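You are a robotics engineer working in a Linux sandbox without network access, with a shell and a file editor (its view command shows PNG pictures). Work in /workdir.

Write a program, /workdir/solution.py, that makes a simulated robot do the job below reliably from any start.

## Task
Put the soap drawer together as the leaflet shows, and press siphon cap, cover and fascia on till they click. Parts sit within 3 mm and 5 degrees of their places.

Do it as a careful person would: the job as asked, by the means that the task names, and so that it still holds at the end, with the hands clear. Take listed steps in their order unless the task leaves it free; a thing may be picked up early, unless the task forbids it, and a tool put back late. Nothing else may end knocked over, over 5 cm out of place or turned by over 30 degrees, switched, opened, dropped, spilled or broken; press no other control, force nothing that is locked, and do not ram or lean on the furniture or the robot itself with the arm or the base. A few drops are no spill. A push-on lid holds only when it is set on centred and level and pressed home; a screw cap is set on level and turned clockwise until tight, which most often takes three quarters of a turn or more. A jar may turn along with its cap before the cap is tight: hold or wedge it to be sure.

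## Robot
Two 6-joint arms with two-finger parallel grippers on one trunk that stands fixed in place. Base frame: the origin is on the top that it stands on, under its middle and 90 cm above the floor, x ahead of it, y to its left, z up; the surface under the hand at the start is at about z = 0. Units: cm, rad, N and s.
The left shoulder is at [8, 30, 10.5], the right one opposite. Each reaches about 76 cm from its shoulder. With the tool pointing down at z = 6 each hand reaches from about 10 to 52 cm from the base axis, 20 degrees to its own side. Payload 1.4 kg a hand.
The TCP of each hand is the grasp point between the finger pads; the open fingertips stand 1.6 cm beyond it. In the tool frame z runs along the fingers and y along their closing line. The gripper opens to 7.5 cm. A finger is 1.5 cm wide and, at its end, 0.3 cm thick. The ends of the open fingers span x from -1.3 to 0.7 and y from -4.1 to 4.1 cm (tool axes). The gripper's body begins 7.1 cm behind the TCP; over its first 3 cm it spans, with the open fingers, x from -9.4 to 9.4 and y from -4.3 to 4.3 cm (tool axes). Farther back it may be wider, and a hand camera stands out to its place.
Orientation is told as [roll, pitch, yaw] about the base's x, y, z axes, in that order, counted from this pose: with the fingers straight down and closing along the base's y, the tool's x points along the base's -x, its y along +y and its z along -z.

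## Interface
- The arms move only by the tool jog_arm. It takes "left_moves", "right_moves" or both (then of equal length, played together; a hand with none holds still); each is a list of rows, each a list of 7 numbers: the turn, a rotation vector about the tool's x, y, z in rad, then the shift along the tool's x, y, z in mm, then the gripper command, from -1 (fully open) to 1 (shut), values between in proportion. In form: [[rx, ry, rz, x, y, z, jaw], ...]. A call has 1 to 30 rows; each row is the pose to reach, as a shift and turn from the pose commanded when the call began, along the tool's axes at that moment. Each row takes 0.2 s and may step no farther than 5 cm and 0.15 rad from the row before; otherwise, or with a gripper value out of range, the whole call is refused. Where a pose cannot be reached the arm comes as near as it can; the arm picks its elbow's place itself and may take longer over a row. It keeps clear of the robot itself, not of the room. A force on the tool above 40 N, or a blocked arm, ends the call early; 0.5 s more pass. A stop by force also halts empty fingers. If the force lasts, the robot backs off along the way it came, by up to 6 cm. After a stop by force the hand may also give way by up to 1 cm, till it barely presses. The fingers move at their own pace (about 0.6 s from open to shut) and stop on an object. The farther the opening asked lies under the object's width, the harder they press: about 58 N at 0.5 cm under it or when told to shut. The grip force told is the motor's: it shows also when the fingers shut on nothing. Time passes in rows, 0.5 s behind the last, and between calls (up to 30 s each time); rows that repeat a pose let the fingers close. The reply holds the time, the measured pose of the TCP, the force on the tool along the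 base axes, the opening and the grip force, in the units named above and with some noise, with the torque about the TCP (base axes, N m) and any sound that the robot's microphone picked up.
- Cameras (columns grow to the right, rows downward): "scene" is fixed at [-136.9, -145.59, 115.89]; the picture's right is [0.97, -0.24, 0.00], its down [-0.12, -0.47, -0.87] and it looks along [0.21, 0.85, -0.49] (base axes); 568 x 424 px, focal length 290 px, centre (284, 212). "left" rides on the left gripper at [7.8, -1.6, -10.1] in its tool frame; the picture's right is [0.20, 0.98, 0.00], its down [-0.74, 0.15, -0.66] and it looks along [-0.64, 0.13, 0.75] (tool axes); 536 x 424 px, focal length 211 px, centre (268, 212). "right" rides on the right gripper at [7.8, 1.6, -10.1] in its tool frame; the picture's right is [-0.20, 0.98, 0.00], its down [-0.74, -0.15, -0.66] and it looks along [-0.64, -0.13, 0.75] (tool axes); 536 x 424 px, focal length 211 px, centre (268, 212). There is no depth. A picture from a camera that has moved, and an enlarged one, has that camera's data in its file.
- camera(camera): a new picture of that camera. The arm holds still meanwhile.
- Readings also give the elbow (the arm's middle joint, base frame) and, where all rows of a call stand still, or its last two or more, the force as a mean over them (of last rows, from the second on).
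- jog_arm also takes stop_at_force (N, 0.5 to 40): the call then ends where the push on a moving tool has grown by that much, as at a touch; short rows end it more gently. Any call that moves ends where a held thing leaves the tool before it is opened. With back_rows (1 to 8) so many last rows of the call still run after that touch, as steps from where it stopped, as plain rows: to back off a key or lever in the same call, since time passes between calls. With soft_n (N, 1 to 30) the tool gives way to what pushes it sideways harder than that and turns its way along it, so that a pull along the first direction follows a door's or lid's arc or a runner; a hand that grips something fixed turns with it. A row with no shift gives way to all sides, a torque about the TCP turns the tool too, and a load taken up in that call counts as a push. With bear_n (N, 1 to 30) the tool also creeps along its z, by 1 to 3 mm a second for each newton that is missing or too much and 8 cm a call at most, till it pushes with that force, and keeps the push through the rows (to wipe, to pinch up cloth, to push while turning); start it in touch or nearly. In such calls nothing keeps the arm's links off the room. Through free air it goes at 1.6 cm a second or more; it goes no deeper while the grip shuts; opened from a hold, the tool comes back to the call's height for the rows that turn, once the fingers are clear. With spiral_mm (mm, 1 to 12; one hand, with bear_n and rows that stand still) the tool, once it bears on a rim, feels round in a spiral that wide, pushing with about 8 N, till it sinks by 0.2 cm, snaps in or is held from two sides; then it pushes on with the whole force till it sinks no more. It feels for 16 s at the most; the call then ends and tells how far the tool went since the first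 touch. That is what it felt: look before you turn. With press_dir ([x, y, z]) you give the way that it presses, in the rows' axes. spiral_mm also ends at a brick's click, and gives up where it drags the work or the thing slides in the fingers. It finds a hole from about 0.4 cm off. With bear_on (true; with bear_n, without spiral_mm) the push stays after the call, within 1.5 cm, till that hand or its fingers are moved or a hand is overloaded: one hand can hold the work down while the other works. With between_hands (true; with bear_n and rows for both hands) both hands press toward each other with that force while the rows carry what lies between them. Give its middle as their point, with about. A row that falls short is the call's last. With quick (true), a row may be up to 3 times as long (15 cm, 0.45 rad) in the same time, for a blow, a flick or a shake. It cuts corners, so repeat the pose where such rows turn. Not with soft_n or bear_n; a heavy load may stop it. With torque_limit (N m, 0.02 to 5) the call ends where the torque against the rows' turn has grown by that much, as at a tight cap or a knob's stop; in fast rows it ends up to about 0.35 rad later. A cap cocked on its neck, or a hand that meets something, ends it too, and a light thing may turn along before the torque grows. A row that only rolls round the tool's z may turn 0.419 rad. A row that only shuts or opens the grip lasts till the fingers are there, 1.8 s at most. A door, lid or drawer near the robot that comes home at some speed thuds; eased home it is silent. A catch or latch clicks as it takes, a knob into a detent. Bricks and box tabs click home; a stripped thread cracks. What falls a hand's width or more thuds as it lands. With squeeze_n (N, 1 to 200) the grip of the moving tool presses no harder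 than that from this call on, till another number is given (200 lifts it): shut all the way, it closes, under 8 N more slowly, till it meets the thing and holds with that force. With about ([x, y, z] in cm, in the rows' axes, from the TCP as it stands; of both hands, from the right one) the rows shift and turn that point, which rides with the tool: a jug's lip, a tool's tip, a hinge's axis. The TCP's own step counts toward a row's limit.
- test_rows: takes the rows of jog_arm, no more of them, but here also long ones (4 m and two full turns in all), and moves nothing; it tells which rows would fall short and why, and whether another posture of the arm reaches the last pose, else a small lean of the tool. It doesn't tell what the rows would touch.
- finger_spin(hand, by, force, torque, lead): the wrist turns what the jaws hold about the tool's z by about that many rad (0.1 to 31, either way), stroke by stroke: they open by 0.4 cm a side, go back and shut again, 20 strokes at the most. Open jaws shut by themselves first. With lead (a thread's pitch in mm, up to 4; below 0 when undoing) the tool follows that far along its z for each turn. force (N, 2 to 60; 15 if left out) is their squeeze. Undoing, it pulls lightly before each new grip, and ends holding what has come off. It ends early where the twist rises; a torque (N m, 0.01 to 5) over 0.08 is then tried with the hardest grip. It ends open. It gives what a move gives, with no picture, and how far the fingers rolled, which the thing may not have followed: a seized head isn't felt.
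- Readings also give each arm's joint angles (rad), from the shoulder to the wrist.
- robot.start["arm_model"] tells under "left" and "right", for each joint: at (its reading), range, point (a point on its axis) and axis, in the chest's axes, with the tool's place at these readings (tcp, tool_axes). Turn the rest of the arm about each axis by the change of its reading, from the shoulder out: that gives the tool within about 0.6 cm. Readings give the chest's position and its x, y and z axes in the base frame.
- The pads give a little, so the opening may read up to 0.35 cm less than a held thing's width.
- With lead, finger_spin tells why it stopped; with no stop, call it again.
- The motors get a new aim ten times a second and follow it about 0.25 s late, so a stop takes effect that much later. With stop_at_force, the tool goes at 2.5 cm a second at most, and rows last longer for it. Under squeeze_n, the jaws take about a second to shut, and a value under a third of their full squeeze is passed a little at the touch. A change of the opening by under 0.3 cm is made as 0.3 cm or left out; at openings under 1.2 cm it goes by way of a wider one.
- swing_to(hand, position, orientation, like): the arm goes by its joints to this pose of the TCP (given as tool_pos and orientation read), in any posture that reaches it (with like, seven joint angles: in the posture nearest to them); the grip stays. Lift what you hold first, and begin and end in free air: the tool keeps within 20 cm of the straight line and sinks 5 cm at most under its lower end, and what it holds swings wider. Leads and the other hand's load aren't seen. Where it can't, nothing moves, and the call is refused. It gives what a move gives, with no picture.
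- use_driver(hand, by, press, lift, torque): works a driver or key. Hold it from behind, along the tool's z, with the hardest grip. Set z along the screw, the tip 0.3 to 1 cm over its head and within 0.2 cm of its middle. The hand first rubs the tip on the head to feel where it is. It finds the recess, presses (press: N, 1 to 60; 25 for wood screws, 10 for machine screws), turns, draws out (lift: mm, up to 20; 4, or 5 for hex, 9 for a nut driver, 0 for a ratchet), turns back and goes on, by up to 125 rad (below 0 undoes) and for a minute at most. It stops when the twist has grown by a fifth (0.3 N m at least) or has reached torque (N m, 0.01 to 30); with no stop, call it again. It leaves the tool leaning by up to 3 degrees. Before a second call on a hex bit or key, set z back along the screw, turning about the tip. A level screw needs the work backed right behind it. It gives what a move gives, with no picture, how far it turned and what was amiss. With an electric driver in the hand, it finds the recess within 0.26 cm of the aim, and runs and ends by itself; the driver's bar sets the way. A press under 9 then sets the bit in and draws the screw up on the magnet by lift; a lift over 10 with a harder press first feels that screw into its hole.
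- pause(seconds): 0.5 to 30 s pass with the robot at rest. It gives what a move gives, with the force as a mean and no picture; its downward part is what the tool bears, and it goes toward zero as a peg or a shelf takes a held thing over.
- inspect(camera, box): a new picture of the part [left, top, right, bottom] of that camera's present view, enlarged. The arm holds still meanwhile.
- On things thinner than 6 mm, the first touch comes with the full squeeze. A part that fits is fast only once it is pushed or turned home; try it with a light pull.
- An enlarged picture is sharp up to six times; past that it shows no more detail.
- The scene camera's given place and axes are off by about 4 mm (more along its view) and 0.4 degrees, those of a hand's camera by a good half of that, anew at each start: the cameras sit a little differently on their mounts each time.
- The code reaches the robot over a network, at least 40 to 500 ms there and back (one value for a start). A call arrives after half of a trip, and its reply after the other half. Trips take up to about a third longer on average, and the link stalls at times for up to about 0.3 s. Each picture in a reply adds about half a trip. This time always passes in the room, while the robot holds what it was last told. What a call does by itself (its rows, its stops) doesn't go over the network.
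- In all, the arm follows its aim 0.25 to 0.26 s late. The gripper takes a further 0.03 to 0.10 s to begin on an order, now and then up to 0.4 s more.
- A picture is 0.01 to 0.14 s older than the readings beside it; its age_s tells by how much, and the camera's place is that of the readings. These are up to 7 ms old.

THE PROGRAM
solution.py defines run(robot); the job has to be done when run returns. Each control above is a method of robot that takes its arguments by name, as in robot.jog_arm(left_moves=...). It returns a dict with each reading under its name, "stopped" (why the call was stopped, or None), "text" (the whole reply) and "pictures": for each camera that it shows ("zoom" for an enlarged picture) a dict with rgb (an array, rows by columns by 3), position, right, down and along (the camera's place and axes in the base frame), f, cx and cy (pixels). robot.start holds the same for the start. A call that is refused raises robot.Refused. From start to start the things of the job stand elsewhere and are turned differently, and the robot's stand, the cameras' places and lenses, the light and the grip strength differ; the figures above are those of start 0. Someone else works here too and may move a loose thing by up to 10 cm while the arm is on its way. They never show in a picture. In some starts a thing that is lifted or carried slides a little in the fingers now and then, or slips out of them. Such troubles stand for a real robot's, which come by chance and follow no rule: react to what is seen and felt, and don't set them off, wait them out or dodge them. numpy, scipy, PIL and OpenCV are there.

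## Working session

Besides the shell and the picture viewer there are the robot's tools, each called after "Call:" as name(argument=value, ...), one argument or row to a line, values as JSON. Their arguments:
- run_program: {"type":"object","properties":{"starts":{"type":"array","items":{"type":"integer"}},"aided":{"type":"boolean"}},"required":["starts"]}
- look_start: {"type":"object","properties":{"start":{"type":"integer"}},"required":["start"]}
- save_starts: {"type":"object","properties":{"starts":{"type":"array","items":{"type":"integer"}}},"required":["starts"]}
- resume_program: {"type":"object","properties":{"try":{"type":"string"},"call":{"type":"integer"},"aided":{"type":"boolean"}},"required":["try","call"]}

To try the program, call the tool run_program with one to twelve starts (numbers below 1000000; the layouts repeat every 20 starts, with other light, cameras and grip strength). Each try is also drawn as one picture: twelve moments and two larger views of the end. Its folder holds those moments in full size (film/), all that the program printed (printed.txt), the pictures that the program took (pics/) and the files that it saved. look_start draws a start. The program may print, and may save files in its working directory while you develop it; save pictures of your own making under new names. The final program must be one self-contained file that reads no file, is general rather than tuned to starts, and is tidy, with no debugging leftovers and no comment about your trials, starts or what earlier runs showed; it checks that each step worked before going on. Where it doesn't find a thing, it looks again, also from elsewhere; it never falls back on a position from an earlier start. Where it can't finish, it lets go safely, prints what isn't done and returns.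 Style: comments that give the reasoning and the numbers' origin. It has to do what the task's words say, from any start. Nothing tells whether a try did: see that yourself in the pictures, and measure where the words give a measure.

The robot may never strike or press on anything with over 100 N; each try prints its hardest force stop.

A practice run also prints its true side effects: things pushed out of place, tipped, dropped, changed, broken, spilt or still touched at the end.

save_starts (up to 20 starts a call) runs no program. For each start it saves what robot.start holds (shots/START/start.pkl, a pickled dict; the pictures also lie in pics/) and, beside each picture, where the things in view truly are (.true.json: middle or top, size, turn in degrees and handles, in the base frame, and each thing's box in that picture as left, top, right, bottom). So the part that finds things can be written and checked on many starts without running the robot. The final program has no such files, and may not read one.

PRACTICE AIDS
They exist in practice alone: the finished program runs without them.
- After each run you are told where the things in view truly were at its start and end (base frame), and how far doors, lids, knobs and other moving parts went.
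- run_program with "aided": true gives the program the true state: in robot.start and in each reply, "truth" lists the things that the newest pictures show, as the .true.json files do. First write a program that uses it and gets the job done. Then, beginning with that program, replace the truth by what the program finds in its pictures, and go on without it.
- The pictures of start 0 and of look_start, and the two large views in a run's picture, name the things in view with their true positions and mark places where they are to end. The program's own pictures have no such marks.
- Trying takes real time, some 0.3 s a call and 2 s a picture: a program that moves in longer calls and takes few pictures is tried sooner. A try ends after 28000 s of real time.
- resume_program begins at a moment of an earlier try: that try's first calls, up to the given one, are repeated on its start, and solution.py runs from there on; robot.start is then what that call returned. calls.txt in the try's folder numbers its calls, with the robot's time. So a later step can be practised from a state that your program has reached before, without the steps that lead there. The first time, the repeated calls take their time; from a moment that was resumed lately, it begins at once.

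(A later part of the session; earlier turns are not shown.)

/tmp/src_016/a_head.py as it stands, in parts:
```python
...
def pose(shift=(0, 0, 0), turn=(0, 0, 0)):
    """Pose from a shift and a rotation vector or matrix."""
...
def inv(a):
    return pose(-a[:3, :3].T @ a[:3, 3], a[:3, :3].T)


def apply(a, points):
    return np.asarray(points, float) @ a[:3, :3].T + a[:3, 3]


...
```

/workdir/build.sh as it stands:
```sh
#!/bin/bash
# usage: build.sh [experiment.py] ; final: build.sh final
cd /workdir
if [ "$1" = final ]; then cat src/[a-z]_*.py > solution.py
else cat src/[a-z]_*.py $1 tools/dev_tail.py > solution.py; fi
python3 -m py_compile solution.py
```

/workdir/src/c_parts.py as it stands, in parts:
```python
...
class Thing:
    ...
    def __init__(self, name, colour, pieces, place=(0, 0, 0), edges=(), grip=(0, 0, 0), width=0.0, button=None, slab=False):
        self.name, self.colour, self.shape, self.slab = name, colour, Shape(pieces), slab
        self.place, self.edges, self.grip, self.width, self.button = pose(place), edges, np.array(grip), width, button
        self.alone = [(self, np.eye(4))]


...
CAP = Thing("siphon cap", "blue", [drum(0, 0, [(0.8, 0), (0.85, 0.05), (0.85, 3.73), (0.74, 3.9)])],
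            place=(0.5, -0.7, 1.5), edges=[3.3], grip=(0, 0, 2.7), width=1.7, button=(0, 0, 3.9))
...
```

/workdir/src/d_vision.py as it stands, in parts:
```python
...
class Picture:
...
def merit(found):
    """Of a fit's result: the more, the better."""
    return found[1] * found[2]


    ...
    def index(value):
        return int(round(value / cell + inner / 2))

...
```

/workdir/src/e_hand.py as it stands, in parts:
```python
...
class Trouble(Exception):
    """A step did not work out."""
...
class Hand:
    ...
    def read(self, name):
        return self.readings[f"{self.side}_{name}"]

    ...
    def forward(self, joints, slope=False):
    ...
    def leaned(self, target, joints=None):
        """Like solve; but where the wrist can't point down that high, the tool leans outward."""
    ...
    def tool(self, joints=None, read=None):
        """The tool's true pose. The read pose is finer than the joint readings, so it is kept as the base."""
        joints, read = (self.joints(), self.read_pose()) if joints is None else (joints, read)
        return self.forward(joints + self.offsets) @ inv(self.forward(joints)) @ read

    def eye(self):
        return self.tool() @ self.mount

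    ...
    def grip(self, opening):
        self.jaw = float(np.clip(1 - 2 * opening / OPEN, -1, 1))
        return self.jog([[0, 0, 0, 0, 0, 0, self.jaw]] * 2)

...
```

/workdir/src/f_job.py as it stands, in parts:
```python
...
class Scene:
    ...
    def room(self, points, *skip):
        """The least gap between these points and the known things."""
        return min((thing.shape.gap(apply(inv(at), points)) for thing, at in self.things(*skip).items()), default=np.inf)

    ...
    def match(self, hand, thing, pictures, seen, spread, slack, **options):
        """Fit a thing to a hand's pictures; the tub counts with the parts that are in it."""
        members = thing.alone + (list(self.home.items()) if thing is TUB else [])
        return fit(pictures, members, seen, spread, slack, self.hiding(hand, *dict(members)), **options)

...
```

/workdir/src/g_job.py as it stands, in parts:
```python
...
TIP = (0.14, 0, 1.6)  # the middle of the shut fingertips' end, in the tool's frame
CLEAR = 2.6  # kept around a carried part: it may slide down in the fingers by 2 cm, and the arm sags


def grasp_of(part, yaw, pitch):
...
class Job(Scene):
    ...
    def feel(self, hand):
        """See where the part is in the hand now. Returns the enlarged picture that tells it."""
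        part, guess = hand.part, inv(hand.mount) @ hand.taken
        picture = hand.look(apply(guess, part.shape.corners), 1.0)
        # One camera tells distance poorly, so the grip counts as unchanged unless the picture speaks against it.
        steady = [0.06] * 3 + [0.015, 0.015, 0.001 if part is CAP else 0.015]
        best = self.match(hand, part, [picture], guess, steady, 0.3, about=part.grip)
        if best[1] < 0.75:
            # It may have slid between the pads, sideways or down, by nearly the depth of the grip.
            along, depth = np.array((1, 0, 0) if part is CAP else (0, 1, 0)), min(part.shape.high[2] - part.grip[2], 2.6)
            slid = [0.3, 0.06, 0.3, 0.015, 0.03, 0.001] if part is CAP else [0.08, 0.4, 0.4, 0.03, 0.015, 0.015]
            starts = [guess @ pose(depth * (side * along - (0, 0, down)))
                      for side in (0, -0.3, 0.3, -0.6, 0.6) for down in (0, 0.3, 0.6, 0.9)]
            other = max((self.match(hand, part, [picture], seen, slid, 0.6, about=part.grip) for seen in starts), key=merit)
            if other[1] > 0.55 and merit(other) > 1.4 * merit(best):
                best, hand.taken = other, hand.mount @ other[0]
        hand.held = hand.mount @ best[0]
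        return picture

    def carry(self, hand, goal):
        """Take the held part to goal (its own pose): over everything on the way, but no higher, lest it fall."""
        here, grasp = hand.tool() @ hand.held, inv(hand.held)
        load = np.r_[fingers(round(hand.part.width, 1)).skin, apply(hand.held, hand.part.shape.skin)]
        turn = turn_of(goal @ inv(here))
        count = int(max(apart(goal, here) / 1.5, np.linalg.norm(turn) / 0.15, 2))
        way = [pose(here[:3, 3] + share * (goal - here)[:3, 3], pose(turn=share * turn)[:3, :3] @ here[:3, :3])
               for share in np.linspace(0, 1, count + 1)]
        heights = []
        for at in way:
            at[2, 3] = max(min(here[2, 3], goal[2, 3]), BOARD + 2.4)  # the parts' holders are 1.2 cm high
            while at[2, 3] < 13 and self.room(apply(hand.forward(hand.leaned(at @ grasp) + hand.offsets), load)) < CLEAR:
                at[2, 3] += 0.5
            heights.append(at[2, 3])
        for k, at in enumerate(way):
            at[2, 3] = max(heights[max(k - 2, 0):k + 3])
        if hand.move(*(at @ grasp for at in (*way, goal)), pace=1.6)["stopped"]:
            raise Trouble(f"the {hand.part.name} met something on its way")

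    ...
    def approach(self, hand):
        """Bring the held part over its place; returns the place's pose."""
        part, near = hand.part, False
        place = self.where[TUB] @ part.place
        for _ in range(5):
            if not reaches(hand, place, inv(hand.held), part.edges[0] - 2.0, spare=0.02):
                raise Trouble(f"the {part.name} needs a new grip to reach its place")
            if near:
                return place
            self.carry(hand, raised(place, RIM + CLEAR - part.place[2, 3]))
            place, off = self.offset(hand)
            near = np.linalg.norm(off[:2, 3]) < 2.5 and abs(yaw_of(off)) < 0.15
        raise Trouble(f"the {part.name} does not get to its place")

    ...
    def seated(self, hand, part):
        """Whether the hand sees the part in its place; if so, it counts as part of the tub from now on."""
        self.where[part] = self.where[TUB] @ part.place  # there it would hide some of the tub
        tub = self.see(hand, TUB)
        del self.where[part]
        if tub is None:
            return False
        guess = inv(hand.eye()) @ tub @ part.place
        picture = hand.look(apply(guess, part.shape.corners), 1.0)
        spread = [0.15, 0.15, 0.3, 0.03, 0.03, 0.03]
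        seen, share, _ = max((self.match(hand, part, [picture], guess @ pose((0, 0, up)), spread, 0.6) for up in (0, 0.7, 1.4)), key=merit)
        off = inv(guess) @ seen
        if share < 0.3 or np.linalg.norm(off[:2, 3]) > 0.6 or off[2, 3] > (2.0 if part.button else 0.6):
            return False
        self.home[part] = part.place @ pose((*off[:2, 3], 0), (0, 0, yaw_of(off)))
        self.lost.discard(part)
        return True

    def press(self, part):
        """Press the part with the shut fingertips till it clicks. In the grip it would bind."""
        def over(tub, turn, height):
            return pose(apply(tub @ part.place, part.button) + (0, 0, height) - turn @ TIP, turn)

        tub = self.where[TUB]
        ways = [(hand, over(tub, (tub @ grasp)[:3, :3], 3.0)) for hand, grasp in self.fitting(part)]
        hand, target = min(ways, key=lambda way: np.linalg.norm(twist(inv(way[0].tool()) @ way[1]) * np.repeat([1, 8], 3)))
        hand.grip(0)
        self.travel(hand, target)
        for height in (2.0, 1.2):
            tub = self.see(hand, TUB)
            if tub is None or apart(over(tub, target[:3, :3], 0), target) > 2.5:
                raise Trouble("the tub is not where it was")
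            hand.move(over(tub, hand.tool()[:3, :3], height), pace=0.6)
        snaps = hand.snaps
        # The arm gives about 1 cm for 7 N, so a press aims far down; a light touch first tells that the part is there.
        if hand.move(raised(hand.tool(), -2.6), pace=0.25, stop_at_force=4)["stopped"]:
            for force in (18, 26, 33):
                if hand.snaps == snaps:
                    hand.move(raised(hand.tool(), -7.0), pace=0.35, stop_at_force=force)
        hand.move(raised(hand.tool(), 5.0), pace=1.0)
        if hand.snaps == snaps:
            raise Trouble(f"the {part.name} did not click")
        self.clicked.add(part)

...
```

```bash
cd /workdir && python3 - <<'EOF'
import re
p='src/g_job.py'; s=open(p).read()
s=s.replace('''CLEAR = 2.6  # kept around a carried part: it may slide down in the fingers by 2 cm, and the arm sags

''','''

def clearance(part):
    """Kept around a carried part: it may slide down by the depth of the grip, and the arm sags."""
    return max(part.depth + 0.3, 2.3)

''')
old=s[s.index("        if best[1] < 0.75:\n"):s.index("        hand.held = hand.mount @ best[0]\n")]
new='''        if best[1] < 0.75:
            # It may have slid between the pads, sideways or down, by nearly the depth of the grip.
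            along = np.array((1, 0, 0) if part is CAP else (0, 1, 0))
            loose = [0.3, 0.06, 0.3, 0.015, 0.03, 0.001] if part is CAP else [0.08, 0.4, 0.4, 0.03, 0.015, 0.015]
            starts = [guess @ pose(part.depth * (side * along - (0, 0, down)))
                      for side in (0, -0.25, 0.25, -0.5, 0.5) for down in (0, 0.22, 0.44, 0.66, 0.88)]
            slid, share, _ = max((self.match(hand, part, [picture], seen, loose, 0.6, about=part.grip, strict=True)
                                  for seen in starts), key=merit)
            other = self.match(hand, part, [picture], slid, steady, 0.3, about=part.grip)
            if share > 0.55 and merit(other) > 1.4 * merit(best):
                best, hand.taken = other, hand.mount @ slid
'''
s=s.replace(old,new)
s=s.replace('''            while at[2, 3] < 13 and self.room(apply(hand.forward(hand.leaned(at @ grasp) + hand.offsets), load)) < CLEAR:
''','''            while at[2, 3] < 13 and self.room(apply(hand.forward(hand.leaned(at @ grasp) + hand.offsets), load)) < clear:
''')
s=s.replace('''        here, grasp = hand.tool() @ hand.held, inv(hand.held)
        load =''','''        here, grasp, clear = hand.tool() @ hand.held, inv(hand.held), clearance(hand.part)
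        load =''')
s=s.replace("RIM + CLEAR - part.place[2, 3]","RIM + clearance(part) - part.place[2, 3]")
s=s.replace('''        seen, share, _ = max((self.match(hand, part, [picture], guess @ pose((0, 0, up)), spread, 0.6) for up in (0, 0.7, 1.4)), key=merit)
        off = inv(guess) @ seen
        if share < 0.3 or''','''        seen, share, _ = max((self.match(hand, part, [picture], guess @ pose((0, 0, up)), spread, 0.6, strict=True)
                              for up in (0, 0.7, 1.4)), key=merit)
        off = inv(guess) @ seen
        if share < 0.18 or''')
s=s.replace('''        if hand.snaps == snaps:
            raise Trouble(f"the {part.name} did not click")
''','''        if hand.snaps == snaps:
            del self.home[part]
            self.lost.add(part)
            raise Trouble(f"the {part.name} did not click")
''')
open(p,'w').write(s)
p='src/c_parts.py'; s=open(p).read()
s=s.replace('''        self.alone = [(self, np.eye(4))]
''','''        self.depth = self.shape.high[2] - grip[2]  # of the grip
        self.alone = [(self, np.eye(4))]
''')
open(p,'w').write(s)
EOF
head -14 src/g_job.py; grep -n CLEAR src/*.py; ./build.sh
```

```text
# ---------------------------------------------------------------------------------- the job

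TIP = (0.14, 0, 1.6)  # the middle of the shut fingertips' end, in the tool's frame


def clearance(part):
    """Kept around a carried part: it may slide down by the depth of the grip, and the arm sags."""
    return max(part.depth + 0.3, 2.3)


def grasp_of(part, yaw, pitch):
    """The tool's pose in the part's frame, with the lowest corner of the fingertips at the grip's height."""
    tool = pointing((0, 0, 0), yaw, pitch)
    pad = apply(tool, (-0.05, 0, 1.1))
```

Call:
run_program(
  starts=[20,21,22,23,24,25,27,28,29,30],
  aided=true,
)

```text
start 20: the program ran to its end; ended at 468 s after 388 calls; force stops 0; side effects: none; picture: runs/018_start20/film.png
truly, at the start (base frame, cm): soap drawer tub middle [34.3, 11.0, 4.1], turned -90.0 degrees; liquid gate middle [30.5, 31.0, 4.3], turned -90.0 degrees; bleach insert middle [36.5, -20.0, 4.2], turned -90.0 degrees; siphon cap middle [40.5, 28.0, 2.9], turned -90.0 degrees; softener cover middle [34.5, -27.5, 2.2], turned -90.0 degrees; drawer fascia middle [36.5, 42.5, 4.6], turned -90.0 degrees; steamer switch middle [55.0, -35.7, 5.6], turned to -0.0 degrees (shut 0.0, open 50.0); garment steamer middle [52.2, -45.4, 11.8], turned -90.0 degrees; steamer lid middle [55.0, -41.7, 15.5], turned to -0.0 degrees (shut 0.0, open 95.0); green project board middle [34.5, 11.0, 1.1], turned -90.0 degrees; iron heat dial middle [62.5, 28.5, 7.9], turned to 0.0 degrees (shut 0.0, open 270.0); iron middle [62.5, 30.0, 7.6], turned -90.0 degrees; lint roller middle [27.0, -45.0, 2.6], turned -85.0 degrees; leaflet middle [59.0, -12.8, 13.7], turned -90.0 degrees; steam button middle [55.0, -50.2, 15.2], slid to -0.0 (shut 0.0, open 0.3); starch spray bottle middle [48.9, 61.0, 11.6],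 turned -170.0 degrees
truly, at the end (base frame, cm): soap drawer tub middle [34.4, 11.0, 4.1], turned -90.0 degrees; liquid gate middle [39.6, 15.4, 5.6], turned -90.0 degrees; bleach insert middle [29.5, 6.0, 5.5], turned -90.0 degrees; softener cover middle [31.6, 10.3, 8.0], turned -90.0 degrees; drawer fascia middle [24.3, 11.0, 5.9], turned -90.0 degrees; lint roller middle [27.0, -45.0, 2.6], turned -85.0 degrees; clothes brush middle [31.0, 61.0, 1.8], turned -176.0 degrees; garment steamer middle [52.2, -45.4, 11.8], turned -90.0 degrees; steamer switch middle [55.0, -35.7, 5.6], turned to -0.0 degrees (shut 0.0, open 50.0); steamer lid middle [55.0, -41.7, 15.5], turned to -0.0 degrees (shut 0.0, open 95.0); green project board middle [34.5, 11.0, 1.1], turned -90.0 degrees; starch spray bottle middle [48.9, 61.0, 11.6], turned -170.0 degrees; leaflet middle [59.0, -12.8, 13.7], turned -90.0 degrees; iron heat dial middle [62.5, 28.5, 7.9], turned to 0.0 degrees (shut 0.0, open 270.0); iron middle [62.5, 30.0, 7.6], turned -90.0 degrees; kitchen scale middle [33.0, -71.0, 0.9], turned -90.0 degrees
truly, parts that move: steamer switch turns from 0 (shut) to 50 (open) degrees: -0 at the start, -0 to -0 on the way, -0 at the end; steamer lid turns from 0 (shut) to 95 (open) degrees: -0 at the start, -0 to -0 on the way, -0 at the end; iron heat dial turns from 0 (shut) to 270 (open) degrees: 0 at the start, 0 to 0 on the way, 0 at the end; steam button slides from 0 (shut) to 3 (open) mm: -0 at the start, -0 to -0 on the way, -0 at the end; stain remover trigger turns from 0 (shut) to 20 (open) degrees: -0 at the start, -0 to -0 on the way, -0 at the end; starch trigger turns from 0 (shut) to 20 (open) degrees: -0 at the start, -0 to -0 on the way, -0 at the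 end
[120] Mishap: the softener cover is not where it was.
[388] The drawer is together; cap, cover and fascia have clicked.
{'slid': 0, 'lower': 5, 'stage': 2}

start 21: the program ran to its end; ended at 448 s after 350 calls; force stops 0; side effects: none; picture: runs/018_start21/film.png
truly, at the start (base frame, cm): soap drawer tub middle [31.4, 16.7, 4.1], turned -92.0 degrees; liquid gate middle [28.5, 36.9, 4.3], turned -92.0 degrees; bleach insert middle [32.3, -14.4, 4.2], turned -92.0 degrees; siphon cap middle [38.4, 33.4, 2.9], turned -92.0 degrees; softener cover middle [30.0, -21.8, 2.2], turned -92.0 degrees; drawer fascia middle [35.0, 48.1, 4.6], turned -92.0 degrees; green project board middle [31.6, 16.7, 1.1], turned -92.0 degrees; steamer switch middle [55.0, -30.7, 5.6], turned to -0.0 degrees (shut 0.0, open 50.0); garment steamer middle [52.2, -40.4, 11.8], turned -90.0 degrees; steamer lid middle [55.0, -36.7, 15.5], turned to -0.0 degrees (shut 0.0, open 95.0); iron heat dial middle [62.5, 33.5, 7.9], turned to 0.0 degrees (shut 0.0, open 270.0); leaflet middle [59.0, -7.8, 13.7], turned -90.0 degrees; iron middle [62.5, 35.0, 7.6], turned -90.0 degrees; lint roller middle [27.0, -40.0, 2.6], turned -85.0 degrees; steam button middle [55.0, -45.2, 15.2], slid to -0.0 (shut 0.0, open 0.3); garment steamer cord middle [68.1, -43.5, 3.8]
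truly, at the end (base frame, cm): soap drawer tub middle [31.4, 16.7, 4.1], turned -93.0 degrees; liquid gate middle [36.8, 20.9, 5.6], turned -92.0 degrees; bleach insert middle [26.3, 11.9, 5.5], turned -93.0 degrees; softener cover middle [28.6, 16.2, 8.0], turned -93.0 degrees; drawer fascia middle [21.4, 17.2, 5.9], turned -93.0 degrees; lint roller middle [27.0, -40.0, 2.6], turned -85.0 degrees; clothes brush middle [31.0, 66.0, 1.8], turned -176.0 degrees; garment steamer middle [52.2, -40.4, 11.8], turned -90.0 degrees; steamer lid middle [55.0, -36.7, 15.5], turned to -0.0 degrees (shut 0.0, open 95.0); steamer switch middle [55.0, -30.7, 5.6], turned to -0.0 degrees (shut 0.0, open 50.0); green project board middle [31.6, 16.7, 1.1], turned -92.0 degrees; starch spray bottle middle [48.9, 66.0, 11.6], turned -170.0 degrees; kitchen scale middle [33.0, -66.0, 0.9], turned -90.0 degrees; leaflet middle [59.0, -7.8, 13.7], turned -90.0 degrees
truly, parts that move: steamer switch turns from 0 (shut) to 50 (open) degrees: -0 at the start, -0 to -0 on the way, -0 at the end; steamer lid turns from 0 (shut) to 95 (open) degrees: -0 at the start, -0 to -0 on the way, -0 at the end; iron heat dial turns from 0 (shut) to 270 (open) degrees: 0 at the start, 0 to 0 on the way, 0 at the end; steam button slides from 0 (shut) to 3 (open) mm: -0 at the start, -0 to -0 on the way, -0 at the end; stain remover trigger turns from 0 (shut) to 20 (open) degrees: -0 at the start, -0 to -0 on the way, -0 at the end; starch trigger turns from 0 (shut) to 20 (open) degrees: -0 at the start, -0 to -0 on the way, -0 at the end
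[222] Mishap: the bleach insert is not where it was.
[350] The drawer is together; cap, cover and fascia have clicked.
{'slid': 1, 'lower': 5, 'stage': 2}

start 22: the program ran to its end; ended at 405 s after 360 calls; force stops 0; side effects: none; picture: runs/018_start22/film.png
truly, at the start (base frame, cm): soap drawer tub middle [34.3, 16.0, 4.1], turned -90.0 degrees; liquid gate middle [30.5, 36.0, 4.3], turned -90.0 degrees; bleach insert middle [36.5, -15.0, 4.2], turned -90.0 degrees; siphon cap middle [40.5, 33.0, 2.9], turned -90.0 degrees; softener cover middle [34.5, -22.5, 2.2], turned -90.0 degrees; drawer fascia middle [36.5, 47.5, 4.6], turned -90.0 degrees; green project board middle [34.5, 16.0, 1.1], turned -90.0 degrees; steamer switch middle [55.0, -30.7, 5.6], turned to -0.0 degrees (shut 0.0, open 50.0); garment steamer middle [52.2, -40.4, 11.8], turned -90.0 degrees; steamer lid middle [55.0, -36.7, 15.5], turned to -0.0 degrees (shut 0.0, open 95.0); iron heat dial middle [62.5, 33.5, 7.9], turned to 0.0 degrees (shut 0.0, open 270.0); leaflet middle [59.0, -7.8, 13.7], turned -90.0 degrees; iron middle [62.5, 35.0, 7.6], turned -90.0 degrees; lint roller middle [27.0, -40.0, 2.6], turned -85.0 degrees; steam button middle [55.0, -45.2, 15.2], slid to -0.0 (shut 0.0, open 0.3); starch spray bottle middle [48.9, 66.0, 11.6], turned -170.0 degrees
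truly, at the end (base frame, cm): soap drawer tub middle [34.4, 16.0, 4.1], turned -90.0 degrees; liquid gate middle [39.6, 20.5, 5.6], turned -90.0 degrees; bleach insert middle [29.4, 11.0, 5.5], turned -90.0 degrees; softener cover middle [31.6, 15.3, 8.0], turned -90.0 degrees; drawer fascia middle [24.3, 16.0, 5.9], turned -90.0 degrees; lint roller middle [27.0, -40.0, 2.6], turned -85.0 degrees; clothes brush middle [31.0, 66.0, 1.8], turned -176.0 degrees; garment steamer middle [52.2, -40.4, 11.8], turned -90.0 degrees; steamer lid middle [55.0, -36.7, 15.5], turned to -0.0 degrees (shut 0.0, open 95.0); green project board middle [34.5, 16.0, 1.1], turned -90.0 degrees; starch spray bottle middle [48.9, 66.0, 11.6], turned -170.0 degrees; leaflet middle [59.0, -7.8, 13.7], turned -90.0 degrees; kitchen scale middle [33.0, -66.0, 0.9], turned -90.0 degrees; iron middle [62.5, 35.0, 7.6], turned -90.0 degrees
truly, parts that move: steamer switch turns from 0 (shut) to 50 (open) degrees: -0 at the start, -0 to -0 on the way, -0 at the end; steamer lid turns from 0 (shut) to 95 (open) degrees: -0 at the start, -0 to -0 on the way, -0 at the end; iron heat dial turns from 0 (shut) to 270 (open) degrees: 0 at the start, 0 to 0 on the way, 0 at the end; steam button slides from 0 (shut) to 3 (open) mm: -0 at the start, -0 to -0 on the way, -0 at the end; stain remover trigger turns from 0 (shut) to 20 (open) degrees: -0 at the start, -0 to -0 on the way, -0 at the end; starch trigger turns from 0 (shut) to 20 (open) degrees: -0 at the start, -0 to -0 on the way, -0 at the end
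[360] The drawer is together; cap, cover and fascia have clicked.
{'slid': 0, 'lower': 6, 'stage': 2}

start 23: the program ran to its end; ended at 515 s after 396 calls; force stops 0; side effects: none; picture: runs/018_start23/film.png
truly, at the start (base frame, cm): soap drawer tub middle [28.5, 16.9, 4.1], turned -90.0 degrees; liquid gate middle [24.6, 36.9, 4.3], turned -90.0 degrees; bleach insert middle [30.8, -14.1, 4.2], turned -90.0 degrees; siphon cap middle [34.7, 34.0, 2.9], turned -90.0 degrees; softener cover middle [28.8, -21.6, 2.2], turned -90.0 degrees; drawer fascia middle [30.6, 48.4, 4.6], turned -90.0 degrees; steamer switch middle [50.0, -30.7, 5.6], turned to -0.0 degrees (shut 0.0, open 50.0); steamer lid middle [50.0, -36.7, 15.5], turned to -0.0 degrees (shut 0.0, open 95.0); garment steamer middle [47.2, -40.4, 11.8], turned -90.0 degrees; leaflet middle [54.0, -7.8, 13.7], turned -90.0 degrees; clothes brush middle [26.0, 66.0, 1.8], turned -176.0 degrees; starch trigger middle [40.4, 65.4, 18.1], turned to -0.0 degrees (shut 0.0, open 20.0); starch spray bottle middle [43.9, 66.0, 11.6], turned -170.0 degrees; lint roller middle [22.0, -40.0, 2.6], turned -85.0 degrees; green project board middle [28.7, 16.9, 1.1], turned -90.0 degrees; garment steamer cord middle [63.1, -43.5, 3.8]
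truly, at the end (base frame, cm): soap drawer tub middle [28.6, 17.0, 4.1], turned -90.0 degrees; liquid gate middle [33.7, 21.3, 5.6], turned -90.0 degrees; bleach insert middle [23.7, 11.8, 5.5], turned -89.0 degrees; softener cover middle [25.8, 16.2, 8.0], turned -90.0 degrees; drawer fascia middle [18.5, 16.9, 5.9], turned -90.0 degrees; lint roller middle [22.0, -40.0, 2.6], turned -85.0 degrees; garment steamer middle [47.2, -40.4, 11.8], turned -90.0 degrees; steamer lid middle [50.0, -36.7, 15.5], turned to -0.0 degrees (shut 0.0, open 95.0); steamer switch middle [50.0, -30.7, 5.6], turned to -0.0 degrees (shut 0.0, open 50.0); clothes brush middle [26.0, 66.0, 1.8], turned -176.0 degrees; starch spray bottle middle [43.9, 66.0, 11.6], turned -170.0 degrees; green project board middle [28.7, 16.9, 1.1], turned -90.0 degrees; iron middle [57.5, 35.0, 7.6], turned -90.0 degrees; leaflet middle [54.0, -7.8, 13.7], turned -90.0 degrees; kitchen scale middle [28.0, -66.0, 0.9], turned -90.0 degrees; garment steamer cord middle [63.1, -43.5, 3.8]
truly, parts that move: steamer switch turns from 0 (shut) to 50 (open) degrees: -0 at the start, -0 to -0 on the way, -0 at the end; steamer lid turns from 0 (shut) to 95 (open) degrees: -0 at the start, -0 to -0 on the way, -0 at the end; starch trigger turns from 0 (shut) to 20 (open) degrees: -0 at the start, -0 to -0 on the way, -0 at the end; stain remover trigger turns from 0 (shut) to 20 (open) degrees: -0 at the start, -0 to -0 on the way, -0 at the end; iron heat dial turns from 0 (shut) to 270 (open) degrees: 0 at the start, 0 to 0 on the way, 0 at the end; steam button slides from 0 (shut) to 3 (open) mm: -0 at the start, -0 to -0 on the way, -0 at the end
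[235] Mishap: the bleach insert is not where it was.
[396] The drawer is together; cap, cover and fascia have clicked.
{'slid': 0, 'lower': 6, 'stage': 2}

start 24: the program ran to its end; ended at 422 s after 336 calls; force stops 0; side effects: none; picture: runs/018_start24/film.png
truly, at the start (base frame, cm): soap drawer tub middle [34.3, 16.0, 4.1], turned -90.0 degrees; liquid gate middle [30.5, 36.0, 4.3], turned -90.0 degrees; bleach insert middle [36.5, -15.0, 4.2], turned -90.0 degrees; siphon cap middle [40.5, 33.0, 2.9], turned -90.0 degrees; softener cover middle [34.5, -22.5, 2.2], turned -90.0 degrees; drawer fascia middle [36.5, 47.5, 4.6], turned -90.0 degrees; green project board middle [34.5, 16.0, 1.1], turned -90.0 degrees; steamer switch middle [55.0, -30.7, 5.6], turned to -0.0 degrees (shut 0.0, open 50.0); garment steamer middle [52.2, -40.4, 11.8], turned -90.0 degrees; steamer lid middle [55.0, -36.7, 15.5], turned to -0.0 degrees (shut 0.0, open 95.0); iron heat dial middle [62.5, 33.5, 7.9], turned to 0.0 degrees (shut 0.0, open 270.0); leaflet middle [59.0, -7.8, 13.7], turned -90.0 degrees; iron middle [62.5, 35.0, 7.6], turned -90.0 degrees; lint roller middle [27.0, -40.0, 2.6], turned -85.0 degrees; steam button middle [55.0, -45.2, 15.2], slid to -0.0 (shut 0.0, open 0.3); garment steamer cord middle [68.1, -43.5, 3.8]
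truly, at the end (base frame, cm): soap drawer tub middle [34.4, 16.0, 4.1], turned -90.0 degrees; liquid gate middle [39.5, 20.4, 5.6], turned -90.0 degrees; bleach insert middle [29.4, 10.9, 5.5], turned -90.0 degrees; softener cover middle [31.6, 15.3, 8.0], turned -90.0 degrees; drawer fascia middle [24.3, 16.0, 5.9], turned -90.0 degrees; lint roller middle [27.0, -40.0, 2.6], turned -85.0 degrees; clothes brush middle [31.0, 66.0, 1.8], turned -176.0 degrees; garment steamer middle [52.2, -40.4, 11.8], turned -90.0 degrees; steamer lid middle [55.0, -36.7, 15.5], turned to -0.0 degrees (shut 0.0, open 95.0); steamer switch middle [55.0, -30.7, 5.6], turned to -0.0 degrees (shut 0.0, open 50.0); green project board middle [34.5, 16.0, 1.1], turned -90.0 degrees; starch spray bottle middle [48.9, 66.0, 11.6], turned -170.0 degrees; kitchen scale middle [33.0, -66.0, 0.9], turned -90.0 degrees; leaflet middle [59.0, -7.8, 13.7], turned -90.0 degrees; iron middle [62.5, 35.0, 7.6], turned -90.0 degrees
truly, parts that move: steamer switch turns from 0 (shut) to 50 (open) degrees: -0 at the start, -0 to -0 on the way, -0 at the end; steamer lid turns from 0 (shut) to 95 (open) degrees: -0 at the start, -0 to -0 on the way, -0 at the end; iron heat dial turns from 0 (shut) to 270 (open) degrees: 0 at the start, 0 to 0 on the way, 0 at the end; steam button slides from 0 (shut) to 3 (open) mm: -0 at the start, -0 to -0 on the way, -0 at the end; stain remover trigger turns from 0 (shut) to 20 (open) degrees: -0 at the start, -0 to -0 on the way, -0 at the end; starch trigger turns from 0 (shut) to 20 (open) degrees: -0 at the start, -0 to -0 on the way, -0 at the end
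[336] The drawer is together; cap, cover and fascia have clicked.
{'slid': 1, 'lower': 5, 'stage': 2}

start 25: the program ran to its end; ended at 387 s after 339 calls; force stops 0; side effects: none; picture: runs/018_start25/film.png
truly, at the start (base frame, cm): soap drawer tub middle [33.4, 17.1, 4.1], turned -90.0 degrees; liquid gate middle [29.7, 37.1, 4.3], turned -90.0 degrees; bleach insert middle [35.4, -14.0, 4.2], turned -90.0 degrees; siphon cap middle [39.7, 34.0, 2.9], turned -90.0 degrees; softener cover middle [33.4, -21.4, 2.2], turned -90.0 degrees; drawer fascia middle [35.7, 48.5, 4.6], turned -90.0 degrees; green project board middle [33.6, 17.1, 1.1], turned -90.0 degrees; steamer switch middle [55.0, -30.7, 5.6], turned to -0.0 degrees (shut 0.0, open 50.0); garment steamer middle [52.2, -40.4, 11.8], turned -90.0 degrees; steamer lid middle [55.0, -36.7, 15.5], turned to -0.0 degrees (shut 0.0, open 95.0); iron heat dial middle [62.5, 33.5, 7.9], turned to 0.0 degrees (shut 0.0, open 270.0); leaflet middle [59.0, -7.8, 13.7], turned -90.0 degrees; iron middle [62.5, 35.0, 7.6], turned -90.0 degrees; lint roller middle [27.0, -40.0, 2.6], turned -85.0 degrees; garment steamer cord middle [68.1, -43.5, 3.8]; starch spray bottle middle [48.9, 66.0, 11.6], turned -170.0 degrees
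truly, at the end (base frame, cm): soap drawer tub middle [33.4, 17.1, 4.1], turned -90.0 degrees; liquid gate middle [38.6, 21.4, 5.6], turned -90.0 degrees; bleach insert middle [28.4, 12.0, 5.5], turned -90.0 degrees; softener cover middle [30.6, 16.4, 8.0], turned -90.0 degrees; drawer fascia middle [23.4, 17.1, 5.9], turned -90.0 degrees; lint roller middle [27.0, -40.0, 2.6], turned -85.0 degrees; clothes brush middle [31.0, 66.0, 1.8], turned -176.0 degrees; garment steamer middle [52.2, -40.4, 11.8], turned -90.0 degrees; steamer lid middle [55.0, -36.7, 15.5], turned to -0.0 degrees (shut 0.0, open 95.0); steamer switch middle [55.0, -30.7, 5.6], turned to -0.0 degrees (shut 0.0, open 50.0); green project board middle [33.6, 17.1, 1.1], turned -90.0 degrees; starch spray bottle middle [48.9, 66.0, 11.6], turned -170.0 degrees; leaflet middle [59.0, -7.8, 13.7], turned -90.0 degrees; kitchen scale middle [33.0, -66.0, 0.9], turned -90.0 degrees; iron middle [62.5, 35.0, 7.6], turned -90.0 degrees
truly, parts that move: steamer switch turns from 0 (shut) to 50 (open) degrees: -0 at the start, -0 to -0 on the way, -0 at the end; steamer lid turns from 0 (shut) to 95 (open) degrees: -0 at the start, -0 to -0 on the way, -0 at the end; iron heat dial turns from 0 (shut) to 270 (open) degrees: 0 at the start, 0 to 0 on the way, 0 at the end; stain remover trigger turns from 0 (shut) to 20 (open) degrees: -0 at the start, -0 to -0 on the way, -0 at the end; steam button slides from 0 (shut) to 3 (open) mm: -0 at the start, -0 to -0 on the way, -0 at the end; starch trigger turns from 0 (shut) to 20 (open) degrees: -0 at the start, -0 to -0 on the way, -0 at the end
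[339] The drawer is together; cap, cover and fascia have clicked.
{'slid': 0, 'lower': 5, 'stage': 2}

start 27: the program ran to its end; ended at 397 s after 330 calls; force stops 0; side effects: none; picture: runs/018_start27/film.png
truly, at the start (base frame, cm): soap drawer tub middle [34.3, 16.0, 4.1], turned -90.0 degrees; liquid gate middle [30.5, 36.0, 4.3], turned -90.0 degrees; bleach insert middle [36.5, -15.0, 4.2], turned -90.0 degrees; siphon cap middle [40.5, 33.0, 2.9], turned -90.0 degrees; softener cover middle [34.5, -22.5, 2.2], turned -90.0 degrees; drawer fascia middle [36.5, 47.5, 4.6], turned -90.0 degrees; green project board middle [34.5, 16.0, 1.1], turned -90.0 degrees; steamer switch middle [55.0, -30.7, 5.6], turned to -0.0 degrees (shut 0.0, open 50.0); garment steamer middle [52.2, -40.4, 11.8], turned -90.0 degrees; steamer lid middle [55.0, -36.7, 15.5], turned to -0.0 degrees (shut 0.0, open 95.0); iron heat dial middle [62.5, 33.5, 7.9], turned to 0.0 degrees (shut 0.0, open 270.0); leaflet middle [59.0, -7.8, 13.7], turned -90.0 degrees; iron middle [62.5, 35.0, 7.6], turned -90.0 degrees; lint roller middle [27.0, -40.0, 2.6], turned -85.0 degrees; steam button middle [55.0, -45.2, 15.2], slid to -0.0 (shut 0.0, open 0.3); garment steamer cord middle [68.1, -43.5, 3.8]
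truly, at the end (base frame, cm): soap drawer tub middle [34.2, 21.2, 4.1], turned -89.0 degrees; liquid gate middle [39.3, 25.7, 5.6], turned -89.0 degrees; bleach insert middle [29.4, 16.0, 5.5], turned -89.0 degrees; softener cover middle [31.4, 20.4, 8.0], turned -89.0 degrees; drawer fascia middle [24.2, 21.0, 5.9], turned -89.0 degrees; lint roller middle [27.0, -40.0, 2.6], turned -85.0 degrees; clothes brush middle [31.0, 66.0, 1.8], turned -176.0 degrees; garment steamer middle [52.2, -40.4, 11.8], turned -90.0 degrees; steamer lid middle [55.0, -36.7, 15.5], turned to -0.0 degrees (shut 0.0, open 95.0); starch spray bottle middle [48.9, 66.0, 11.6], turned -170.0 degrees; steamer switch middle [55.0, -30.7, 5.6], turned to -0.0 degrees (shut 0.0, open 50.0); green project board middle [34.5, 16.0, 1.1], turned -90.0 degrees; kitchen scale middle [33.0, -66.0, 0.9], turned -90.0 degrees; leaflet middle [59.0, -7.8, 13.7], turned -90.0 degrees; iron middle [62.5, 35.0, 7.6], turned -90.0 degrees
truly, parts that move: steamer switch turns from 0 (shut) to 50 (open) degrees: -0 at the start, -0 to -0 on the way, -0 at the end; steamer lid turns from 0 (shut) to 95 (open) degrees: -0 at the start, -0 to -0 on the way, -0 at the end; iron heat dial turns from 0 (shut) to 270 (open) degrees: 0 at the start, 0 to 0 on the way, 0 at the end; steam button slides from 0 (shut) to 3 (open) mm: -0 at the start, -0 to -0 on the way, -0 at the end; stain remover trigger turns from 0 (shut) to 20 (open) degrees: -0 at the start, -0 to -0 on the way, -0 at the end; starch trigger turns from 0 (shut) to 20 (open) degrees: -0 at the start, -0 to -0 on the way, -0 at the end
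[330] The drawer is together; cap, cover and fascia have clicked.
{'slid': 0, 'lower': 5, 'stage': 2}

start 28: the program ran to its end; ended at 571 s after 334 calls; force stops 0; side effects: none; picture: runs/018_start28/film.png
truly, at the start (base frame, cm): soap drawer tub middle [33.3, 16.9, 4.1], turned -90.0 degrees; liquid gate middle [29.6, 36.9, 4.3], turned -90.0 degrees; bleach insert middle [35.2, -14.1, 4.2], turned -90.0 degrees; siphon cap middle [39.6, 33.8, 2.9], turned -90.0 degrees; softener cover middle [33.2, -21.6, 2.2], turned -90.0 degrees; drawer fascia middle [35.7, 48.3, 4.6], turned -90.0 degrees; green project board middle [33.5, 16.9, 1.1], turned -90.0 degrees; steamer switch middle [55.0, -30.7, 5.6], turned to -0.0 degrees (shut 0.0, open 50.0); garment steamer middle [52.2, -40.4, 11.8], turned -90.0 degrees; steamer lid middle [55.0, -36.7, 15.5], turned to -0.0 degrees (shut 0.0, open 95.0); iron heat dial middle [62.5, 33.5, 7.9], turned to 0.0 degrees (shut 0.0, open 270.0); leaflet middle [59.0, -7.8, 13.7], turned -90.0 degrees; iron middle [62.5, 35.0, 7.6], turned -90.0 degrees; lint roller middle [27.0, -40.0, 2.6], turned -85.0 degrees; steam button middle [55.0, -45.2, 15.2], slid to -0.0 (shut 0.0, open 0.3); garment steamer cord middle [68.1, -43.5, 3.8]
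truly, at the end (base frame, cm): soap drawer tub middle [33.4, 16.9, 4.1], turned -90.0 degrees; liquid gate middle [38.6, 21.3, 5.6], turned -90.0 degrees; bleach insert middle [28.4, 11.9, 5.5], turned -90.0 degrees; softener cover middle [30.6, 16.2, 8.0], turned -90.0 degrees; drawer fascia middle [23.3, 17.0, 5.9], turned -90.0 degrees; lint roller middle [27.0, -40.0, 2.6], turned -85.0 degrees; clothes brush middle [31.0, 66.0, 1.8], turned -176.0 degrees; garment steamer middle [52.2, -40.4, 11.8], turned -90.0 degrees; steamer lid middle [55.0, -36.7, 15.5], turned to -0.0 degrees (shut 0.0, open 95.0); steamer switch middle [55.0, -30.7, 5.6], turned to -0.0 degrees (shut 0.0, open 50.0); green project board middle [33.5, 16.9, 1.1], turned -90.0 degrees; starch spray bottle middle [48.9, 66.0, 11.6], turned -170.0 degrees; leaflet middle [59.0, -7.8, 13.7], turned -90.0 degrees; iron middle [62.5, 35.0, 7.6], turned -90.0 degrees; kitchen scale middle [33.0, -66.0, 0.9], turned -90.0 degrees; stain remover spray bottle middle [64.9, 66.0, 11.6], turned -160.0 degrees
truly, parts that move: steamer switch turns from 0 (shut) to 50 (open) degrees: -0 at the start, -0 to -0 on the way, -0 at the end; steamer lid turns from 0 (shut) to 95 (open) degrees: -0 at the start, -0 to -0 on the way, -0 at the end; iron heat dial turns from 0 (shut) to 270 (open) degrees: 0 at the start, 0 to 0 on the way, 0 at the end; steam button slides from 0 (shut) to 3 (open) mm: -0 at the start, -0 to -0 on the way, -0 at the end; starch trigger turns from 0 (shut) to 20 (open) degrees: -0 at the start, -0 to -0 on the way, -0 at the end; stain remover trigger turns from 0 (shut) to 20 (open) degrees: -0 at the start, -0 to -0 on the way, -0 at the end
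[334] The drawer is together; cap, cover and fascia have clicked.
{'slid': 1, 'lower': 5, 'stage': 2}

start 29: the program ran to its end; ended at 435 s after 336 calls; force stops 0; side effects: none; picture: runs/018_start29/film.png
truly, at the start (base frame, cm): soap drawer tub middle [32.5, 17.0, 4.1], turned -89.0 degrees; liquid gate middle [28.4, 36.9, 4.3], turned -89.0 degrees; bleach insert middle [35.3, -13.9, 4.2], turned -89.0 degrees; siphon cap middle [38.4, 34.1, 2.9], turned -89.0 degrees; softener cover middle [33.4, -21.5, 2.2], turned -89.0 degrees; drawer fascia middle [34.2, 48.5, 4.6], turned -89.0 degrees; green project board middle [32.7, 17.0, 1.1], turned -89.0 degrees; steamer switch middle [55.0, -30.7, 5.6], turned to -0.0 degrees (shut 0.0, open 50.0); garment steamer middle [52.2, -40.4, 11.8], turned -90.0 degrees; steamer lid middle [55.0, -36.7, 15.5], turned to -0.0 degrees (shut 0.0, open 95.0); iron heat dial middle [62.5, 33.5, 7.9], turned to 0.0 degrees (shut 0.0, open 270.0); leaflet middle [59.0, -7.8, 13.7], turned -90.0 degrees; iron middle [62.5, 35.0, 7.6], turned -90.0 degrees; lint roller middle [27.0, -40.0, 2.6], turned -85.0 degrees; steam button middle [55.0, -45.2, 15.2], slid to -0.0 (shut 0.0, open 0.3); starch spray bottle middle [48.9, 66.0, 11.6], turned -170.0 degrees
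truly, at the end (base frame, cm): soap drawer tub middle [32.6, 17.1, 4.1], turned -89.0 degrees; liquid gate middle [37.7, 21.5, 5.6], turned -89.0 degrees; bleach insert middle [27.8, 11.9, 5.5], turned -89.0 degrees; softener cover middle [29.8, 16.3, 8.0], turned -90.0 degrees; drawer fascia middle [22.5, 16.9, 5.9], turned -89.0 degrees; lint roller middle [27.0, -40.0, 2.6], turned -85.0 degrees; clothes brush middle [31.0, 66.0, 1.8], turned -176.0 degrees; garment steamer middle [52.2, -40.4, 11.8], turned -90.0 degrees; green project board middle [32.7, 17.0, 1.1], turned -89.0 degrees; steamer switch middle [55.0, -30.7, 5.6], turned to -0.0 degrees (shut 0.0, open 50.0); kitchen scale middle [33.0, -66.0, 0.9], turned -90.0 degrees; leaflet middle [59.0, -7.8, 13.7], turned -90.0 degrees; iron middle [62.5, 35.0, 7.6], turned -90.0 degrees
truly, parts that move: steamer switch turns from 0 (shut) to 50 (open) degrees: -0 at the start, -0 to -0 on the way, -0 at the end; steamer lid turns from 0 (shut) to 95 (open) degrees: -0 at the start, -0 to -0 on the way, -0 at the end; iron heat dial turns from 0 (shut) to 270 (open) degrees: 0 at the start, 0 to 0 on the way, 0 at the end; steam button slides from 0 (shut) to 3 (open) mm: -0 at the start, -0 to -0 on the way, -0 at the end; stain remover trigger turns from 0 (shut) to 20 (open) degrees: -0 at the start, -0 to -0 on the way, -0 at the end; starch trigger turns from 0 (shut) to 20 (open) degrees: -0 at the start, -0 to -0 on the way, -0 at the end
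[115] Mishap: the softener cover is not where it was.
[336] The drawer is together; cap, cover and fascia have clicked.
{'slid': 0, 'lower': 5, 'stage': 2}

start 30: the program ran to its end; ended at 554 s after 352 calls; force stops 0; side effects: none; picture: runs/018_start30/film.png
truly, at the start (base frame, cm): soap drawer tub middle [34.3, 16.0, 4.1], turned -90.0 degrees; liquid gate middle [30.5, 36.0, 4.3], turned -90.0 degrees; bleach insert middle [36.5, -15.0, 4.2], turned -90.0 degrees; siphon cap middle [40.5, 33.0, 2.9], turned -90.0 degrees; softener cover middle [34.5, -22.5, 2.2], turned -90.0 degrees; drawer fascia middle [36.5, 47.5, 4.6], turned -90.0 degrees; green project board middle [34.5, 16.0, 1.1], turned -90.0 degrees; steamer switch middle [55.0, -30.7, 5.6], turned to -0.0 degrees (shut 0.0, open 50.0); garment steamer middle [52.2, -40.4, 11.8], turned -90.0 degrees; steamer lid middle [55.0, -36.7, 15.5], turned to -0.0 degrees (shut 0.0, open 95.0); iron heat dial middle [62.5, 33.5, 7.9], turned to 0.0 degrees (shut 0.0, open 270.0); leaflet middle [59.0, -7.8, 13.7], turned -90.0 degrees; iron middle [62.5, 35.0, 7.6], turned -90.0 degrees; lint roller middle [27.0, -40.0, 2.6], turned -85.0 degrees; steam button middle [55.0, -45.2, 15.2], slid to -0.0 (shut 0.0, open 0.3); garment steamer cord middle [68.1, -43.5, 3.8]
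truly, at the end (base frame, cm): soap drawer tub middle [34.3, 16.0, 4.1], turned -90.0 degrees; liquid gate middle [39.5, 20.5, 5.6], turned -90.0 degrees; bleach insert middle [29.4, 10.9, 5.5], turned -90.0 degrees; softener cover middle [31.5, 15.3, 8.0], turned -90.0 degrees; drawer fascia middle [24.3, 16.0, 5.9], turned -89.0 degrees; lint roller middle [27.0, -40.0, 2.6], turned -85.0 degrees; clothes brush middle [31.0, 66.0, 1.8], turned -176.0 degrees; garment steamer middle [52.2, -40.4, 11.8], turned -90.0 degrees; steamer lid middle [55.0, -36.7, 15.5], turned to -0.0 degrees (shut 0.0, open 95.0); steamer switch middle [55.0, -30.7, 5.6], turned to -0.0 degrees (shut 0.0, open 50.0); green project board middle [34.5, 16.0, 1.1], turned -90.0 degrees; starch spray bottle middle [48.9, 66.0, 11.6], turned -170.0 degrees; leaflet middle [59.0, -7.8, 13.7], turned -90.0 degrees; iron middle [62.5, 35.0, 7.6], turned -90.0 degrees; kitchen scale middle [33.0, -66.0, 0.9], turned -90.0 degrees
truly, parts that move: steamer switch turns from 0 (shut) to 50 (open) degrees: -0 at the start, -0 to -0 on the way, -0 at the end; steamer lid turns from 0 (shut) to 95 (open) degrees: -0 at the start, -0 to -0 on the way, -0 at the end; iron heat dial turns from 0 (shut) to 270 (open) degrees: 0 at the start, 0 to 0 on the way, 0 at the end; steam button slides from 0 (shut) to 3 (open) mm: -0 at the start, -0 to -0 on the way, -0 at the end; stain remover trigger turns from 0 (shut) to 20 (open) degrees: -0 at the start, -0 to -0 on the way, -0 at the end; starch trigger turns from 0 (shut) to 20 (open) degrees: -0 at the start, -0 to -0 on the way, -0 at the end
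[128] Mishap: the softener cover is not where it was.
[352] The drawer is together; cap, cover and fascia have clicked.
{'slid': 2, 'lower': 5, 'stage': 2}
```

```bash
cd /workdir && cp -r src /tmp/src_018 && for r in runs/018_*; do echo "== $r"; grep -E "SLID|LOWERED|PRINT" $r/dbg.txt | sed -E 's/ +/ /g; s/LOWERED [a-z]+ /L /' | cut -c1-130 | tr '\n' ';' ; echo; grep -E "SEAT siphon" $r/dbg.txt | cut -c1-200; done
```

```text
== runs/018_start20
[98] L cap 0.27;[120] PRINT Mishap: the softener cover is not where it was.;[183] L cover 0.16;[249] L gate 0.05;[324] L insert 0.13;[373] L fascia 1.45;[388] PRINT The drawer is together; cap, cover and fascia have clicked.;
[103] SEAT siphon cap True [-0.04  0.01  0.    0.    0.   -0.  ] [34.8, 10.3, 4.7] y0 t0 [34.3, 11.0, 4.1] y0 t0
== runs/018_start21
[77] L cap 0.29;[156] L cover 0.18;[210] SLID liquid gate [-0.04 0.1 0.23 0.01 -0. -0. ] true [36.8, 20.9, 5.6] y-2 t1 est [36.68 21.62 5.91];[211] L gate 0.3;[222] PRINT Mishap: the bleach insert is not where it was.;[283] L insert 0.12;[335] L fascia 1.44;[350] PRINT The drawer is together; cap, cover and fascia have clicked.;
[82] SEAT siphon cap True [ 0.09  0.05  0.    0.    0.   -0.  ] [31.9, 16.0, 4.7] y-5 t0 [31.4, 16.7, 4.1] y-2 t0
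== runs/018_start22
[77] L cap 0.28;[145] L cover 0.16;[205] L gate 0.09;[266] L insert 4.15;[296] L insert 0.06;[345] L fascia 1.62;[360] PRINT The drawer is together; cap, cover and fascia have clicked.;
[82] SEAT siphon cap True [ 0.07  0.01  0.    0.    0.   -0.  ] [34.8, 15.3, 4.7] y0 t0 [34.3, 16.0, 4.1] y0 t0
== runs/018_start23
[105] L cap 0.34;[172] L cover 0.19;[224] L gate 0.05;[235] PRINT Mishap: the bleach insert is not where it was.;[299] L insert 4.82;[326] L insert 0.05;[381] L fascia 1.41;[396] PRINT The drawer is together; cap, cover and fascia have clicked.;
[110] SEAT siphon cap True [0.01 0.04 0.   0.   0.   0.  ] [29.0, 16.3, 4.7] y0 t0 [28.5, 16.9, 4.1] y0 t0
== runs/018_start24
[84] L cap 0.28;[143] L cover 0.16;[196] L gate 0.07;[272] L insert -0.09;[289] SLID drawer fascia [ 0.06 0.06 -0.15 0.03 -0.02 0. ] true [36.3, 47.4, 6.2] y0 t1 est [37.72 48.22 6.09];[321] L fascia 1.52;[336] PRINT The drawer is together; cap, cover and fascia have clicked.;
[89] SEAT siphon cap True [ 0.08  0.01  0.    0.    0.   -0.  ] [34.8, 15.3, 4.7] y1 t0 [34.3, 16.0, 4.1] y0 t0
== runs/018_start25
[77] L cap 0.28;[144] L cover 0.17;[196] L gate 0.05;[263] L insert 0.25;[324] L fascia 1.69;[339] PRINT The drawer is together; cap, cover and fascia have clicked.;
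[82] SEAT siphon cap True [-0.02  0.04  0.    0.    0.   -0.  ] [33.8, 16.4, 4.7] y0 t0 [33.4, 17.1, 4.1] y0 t0
== runs/018_start27
[82] L cap 0.44;[149] L cover 0.17;[202] L gate 0.11;[266] L insert 0.2;[315] L fascia 1.3;[330] PRINT The drawer is together; cap, cover and fascia have clicked.;
[87] SEAT siphon cap True [0.12 0.02 0.   0.   0.   0.  ] [34.7, 20.5, 4.7] y1 t0 [34.2, 21.2, 4.1] y1 t0
== runs/018_start28
[77] L cap 0.35;[144] L cover 0.25;[200] L gate 0.07;[263] SLID bleach insert [-0.09 0.2 0.52 0.01 -0. 0. ] true [28.5, 11.8, 6.8] y-1 t1 est [27.62 12.53 7.12];[270] L insert 0.36;[319] L fascia 1.54;[334] PRINT The drawer is together; cap, cover and fascia have clicked.;
[82] SEAT siphon cap True [-0.04  0.16  0.    0.    0.   -0.  ] [33.7, 16.2, 4.7] y-2 t0 [33.3, 16.9, 4.1] y0 t0
== runs/018_start29
[83] L cap 0.15;[115] PRINT Mishap: the softener cover is not where it was.;[153] L cover 0.52;[205] L gate 0.07;[272] L insert -0.12;[321] L fascia 1.65;[336] PRINT The drawer is together; cap, cover and fascia have clicked.;
[88] SEAT siphon cap True [0.11 0.05 0.   0.   0.   0.  ] [33.0, 16.4, 4.6] y2 t0 [32.5, 17.0, 4.1] y1 t0
== runs/018_start30
[86] L cap 0.28;[128] PRINT Mishap: the softener cover is not where it was.;[160] L cover 0.1;[217] SLID liquid gate [-0.01 0.08 0.13 -0.01 -0.02 0.01] true [39.5, 20.4, 5.6] y0 t1 est [38.87 20.57 5.73];[221] L gate 0.24;[285] L insert 0.15;[305] SLID drawer fascia [ 0.04 -0. -0.33 0.02 0.01 -0. ] true [24.2, 16.0, 14.9] y0 t1 est [23.61 16.22 14.57];[337] L fascia 1.29;[352] PRINT The drawer is together; cap, cover and fascia have clicked.;
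[91] SEAT siphon cap True [-0.02  0.04  0.    0.    0.   -0.  ] [34.8, 15.3, 4.7] y0 t0 [34.3, 16.0, 4.1] y0 t0
```

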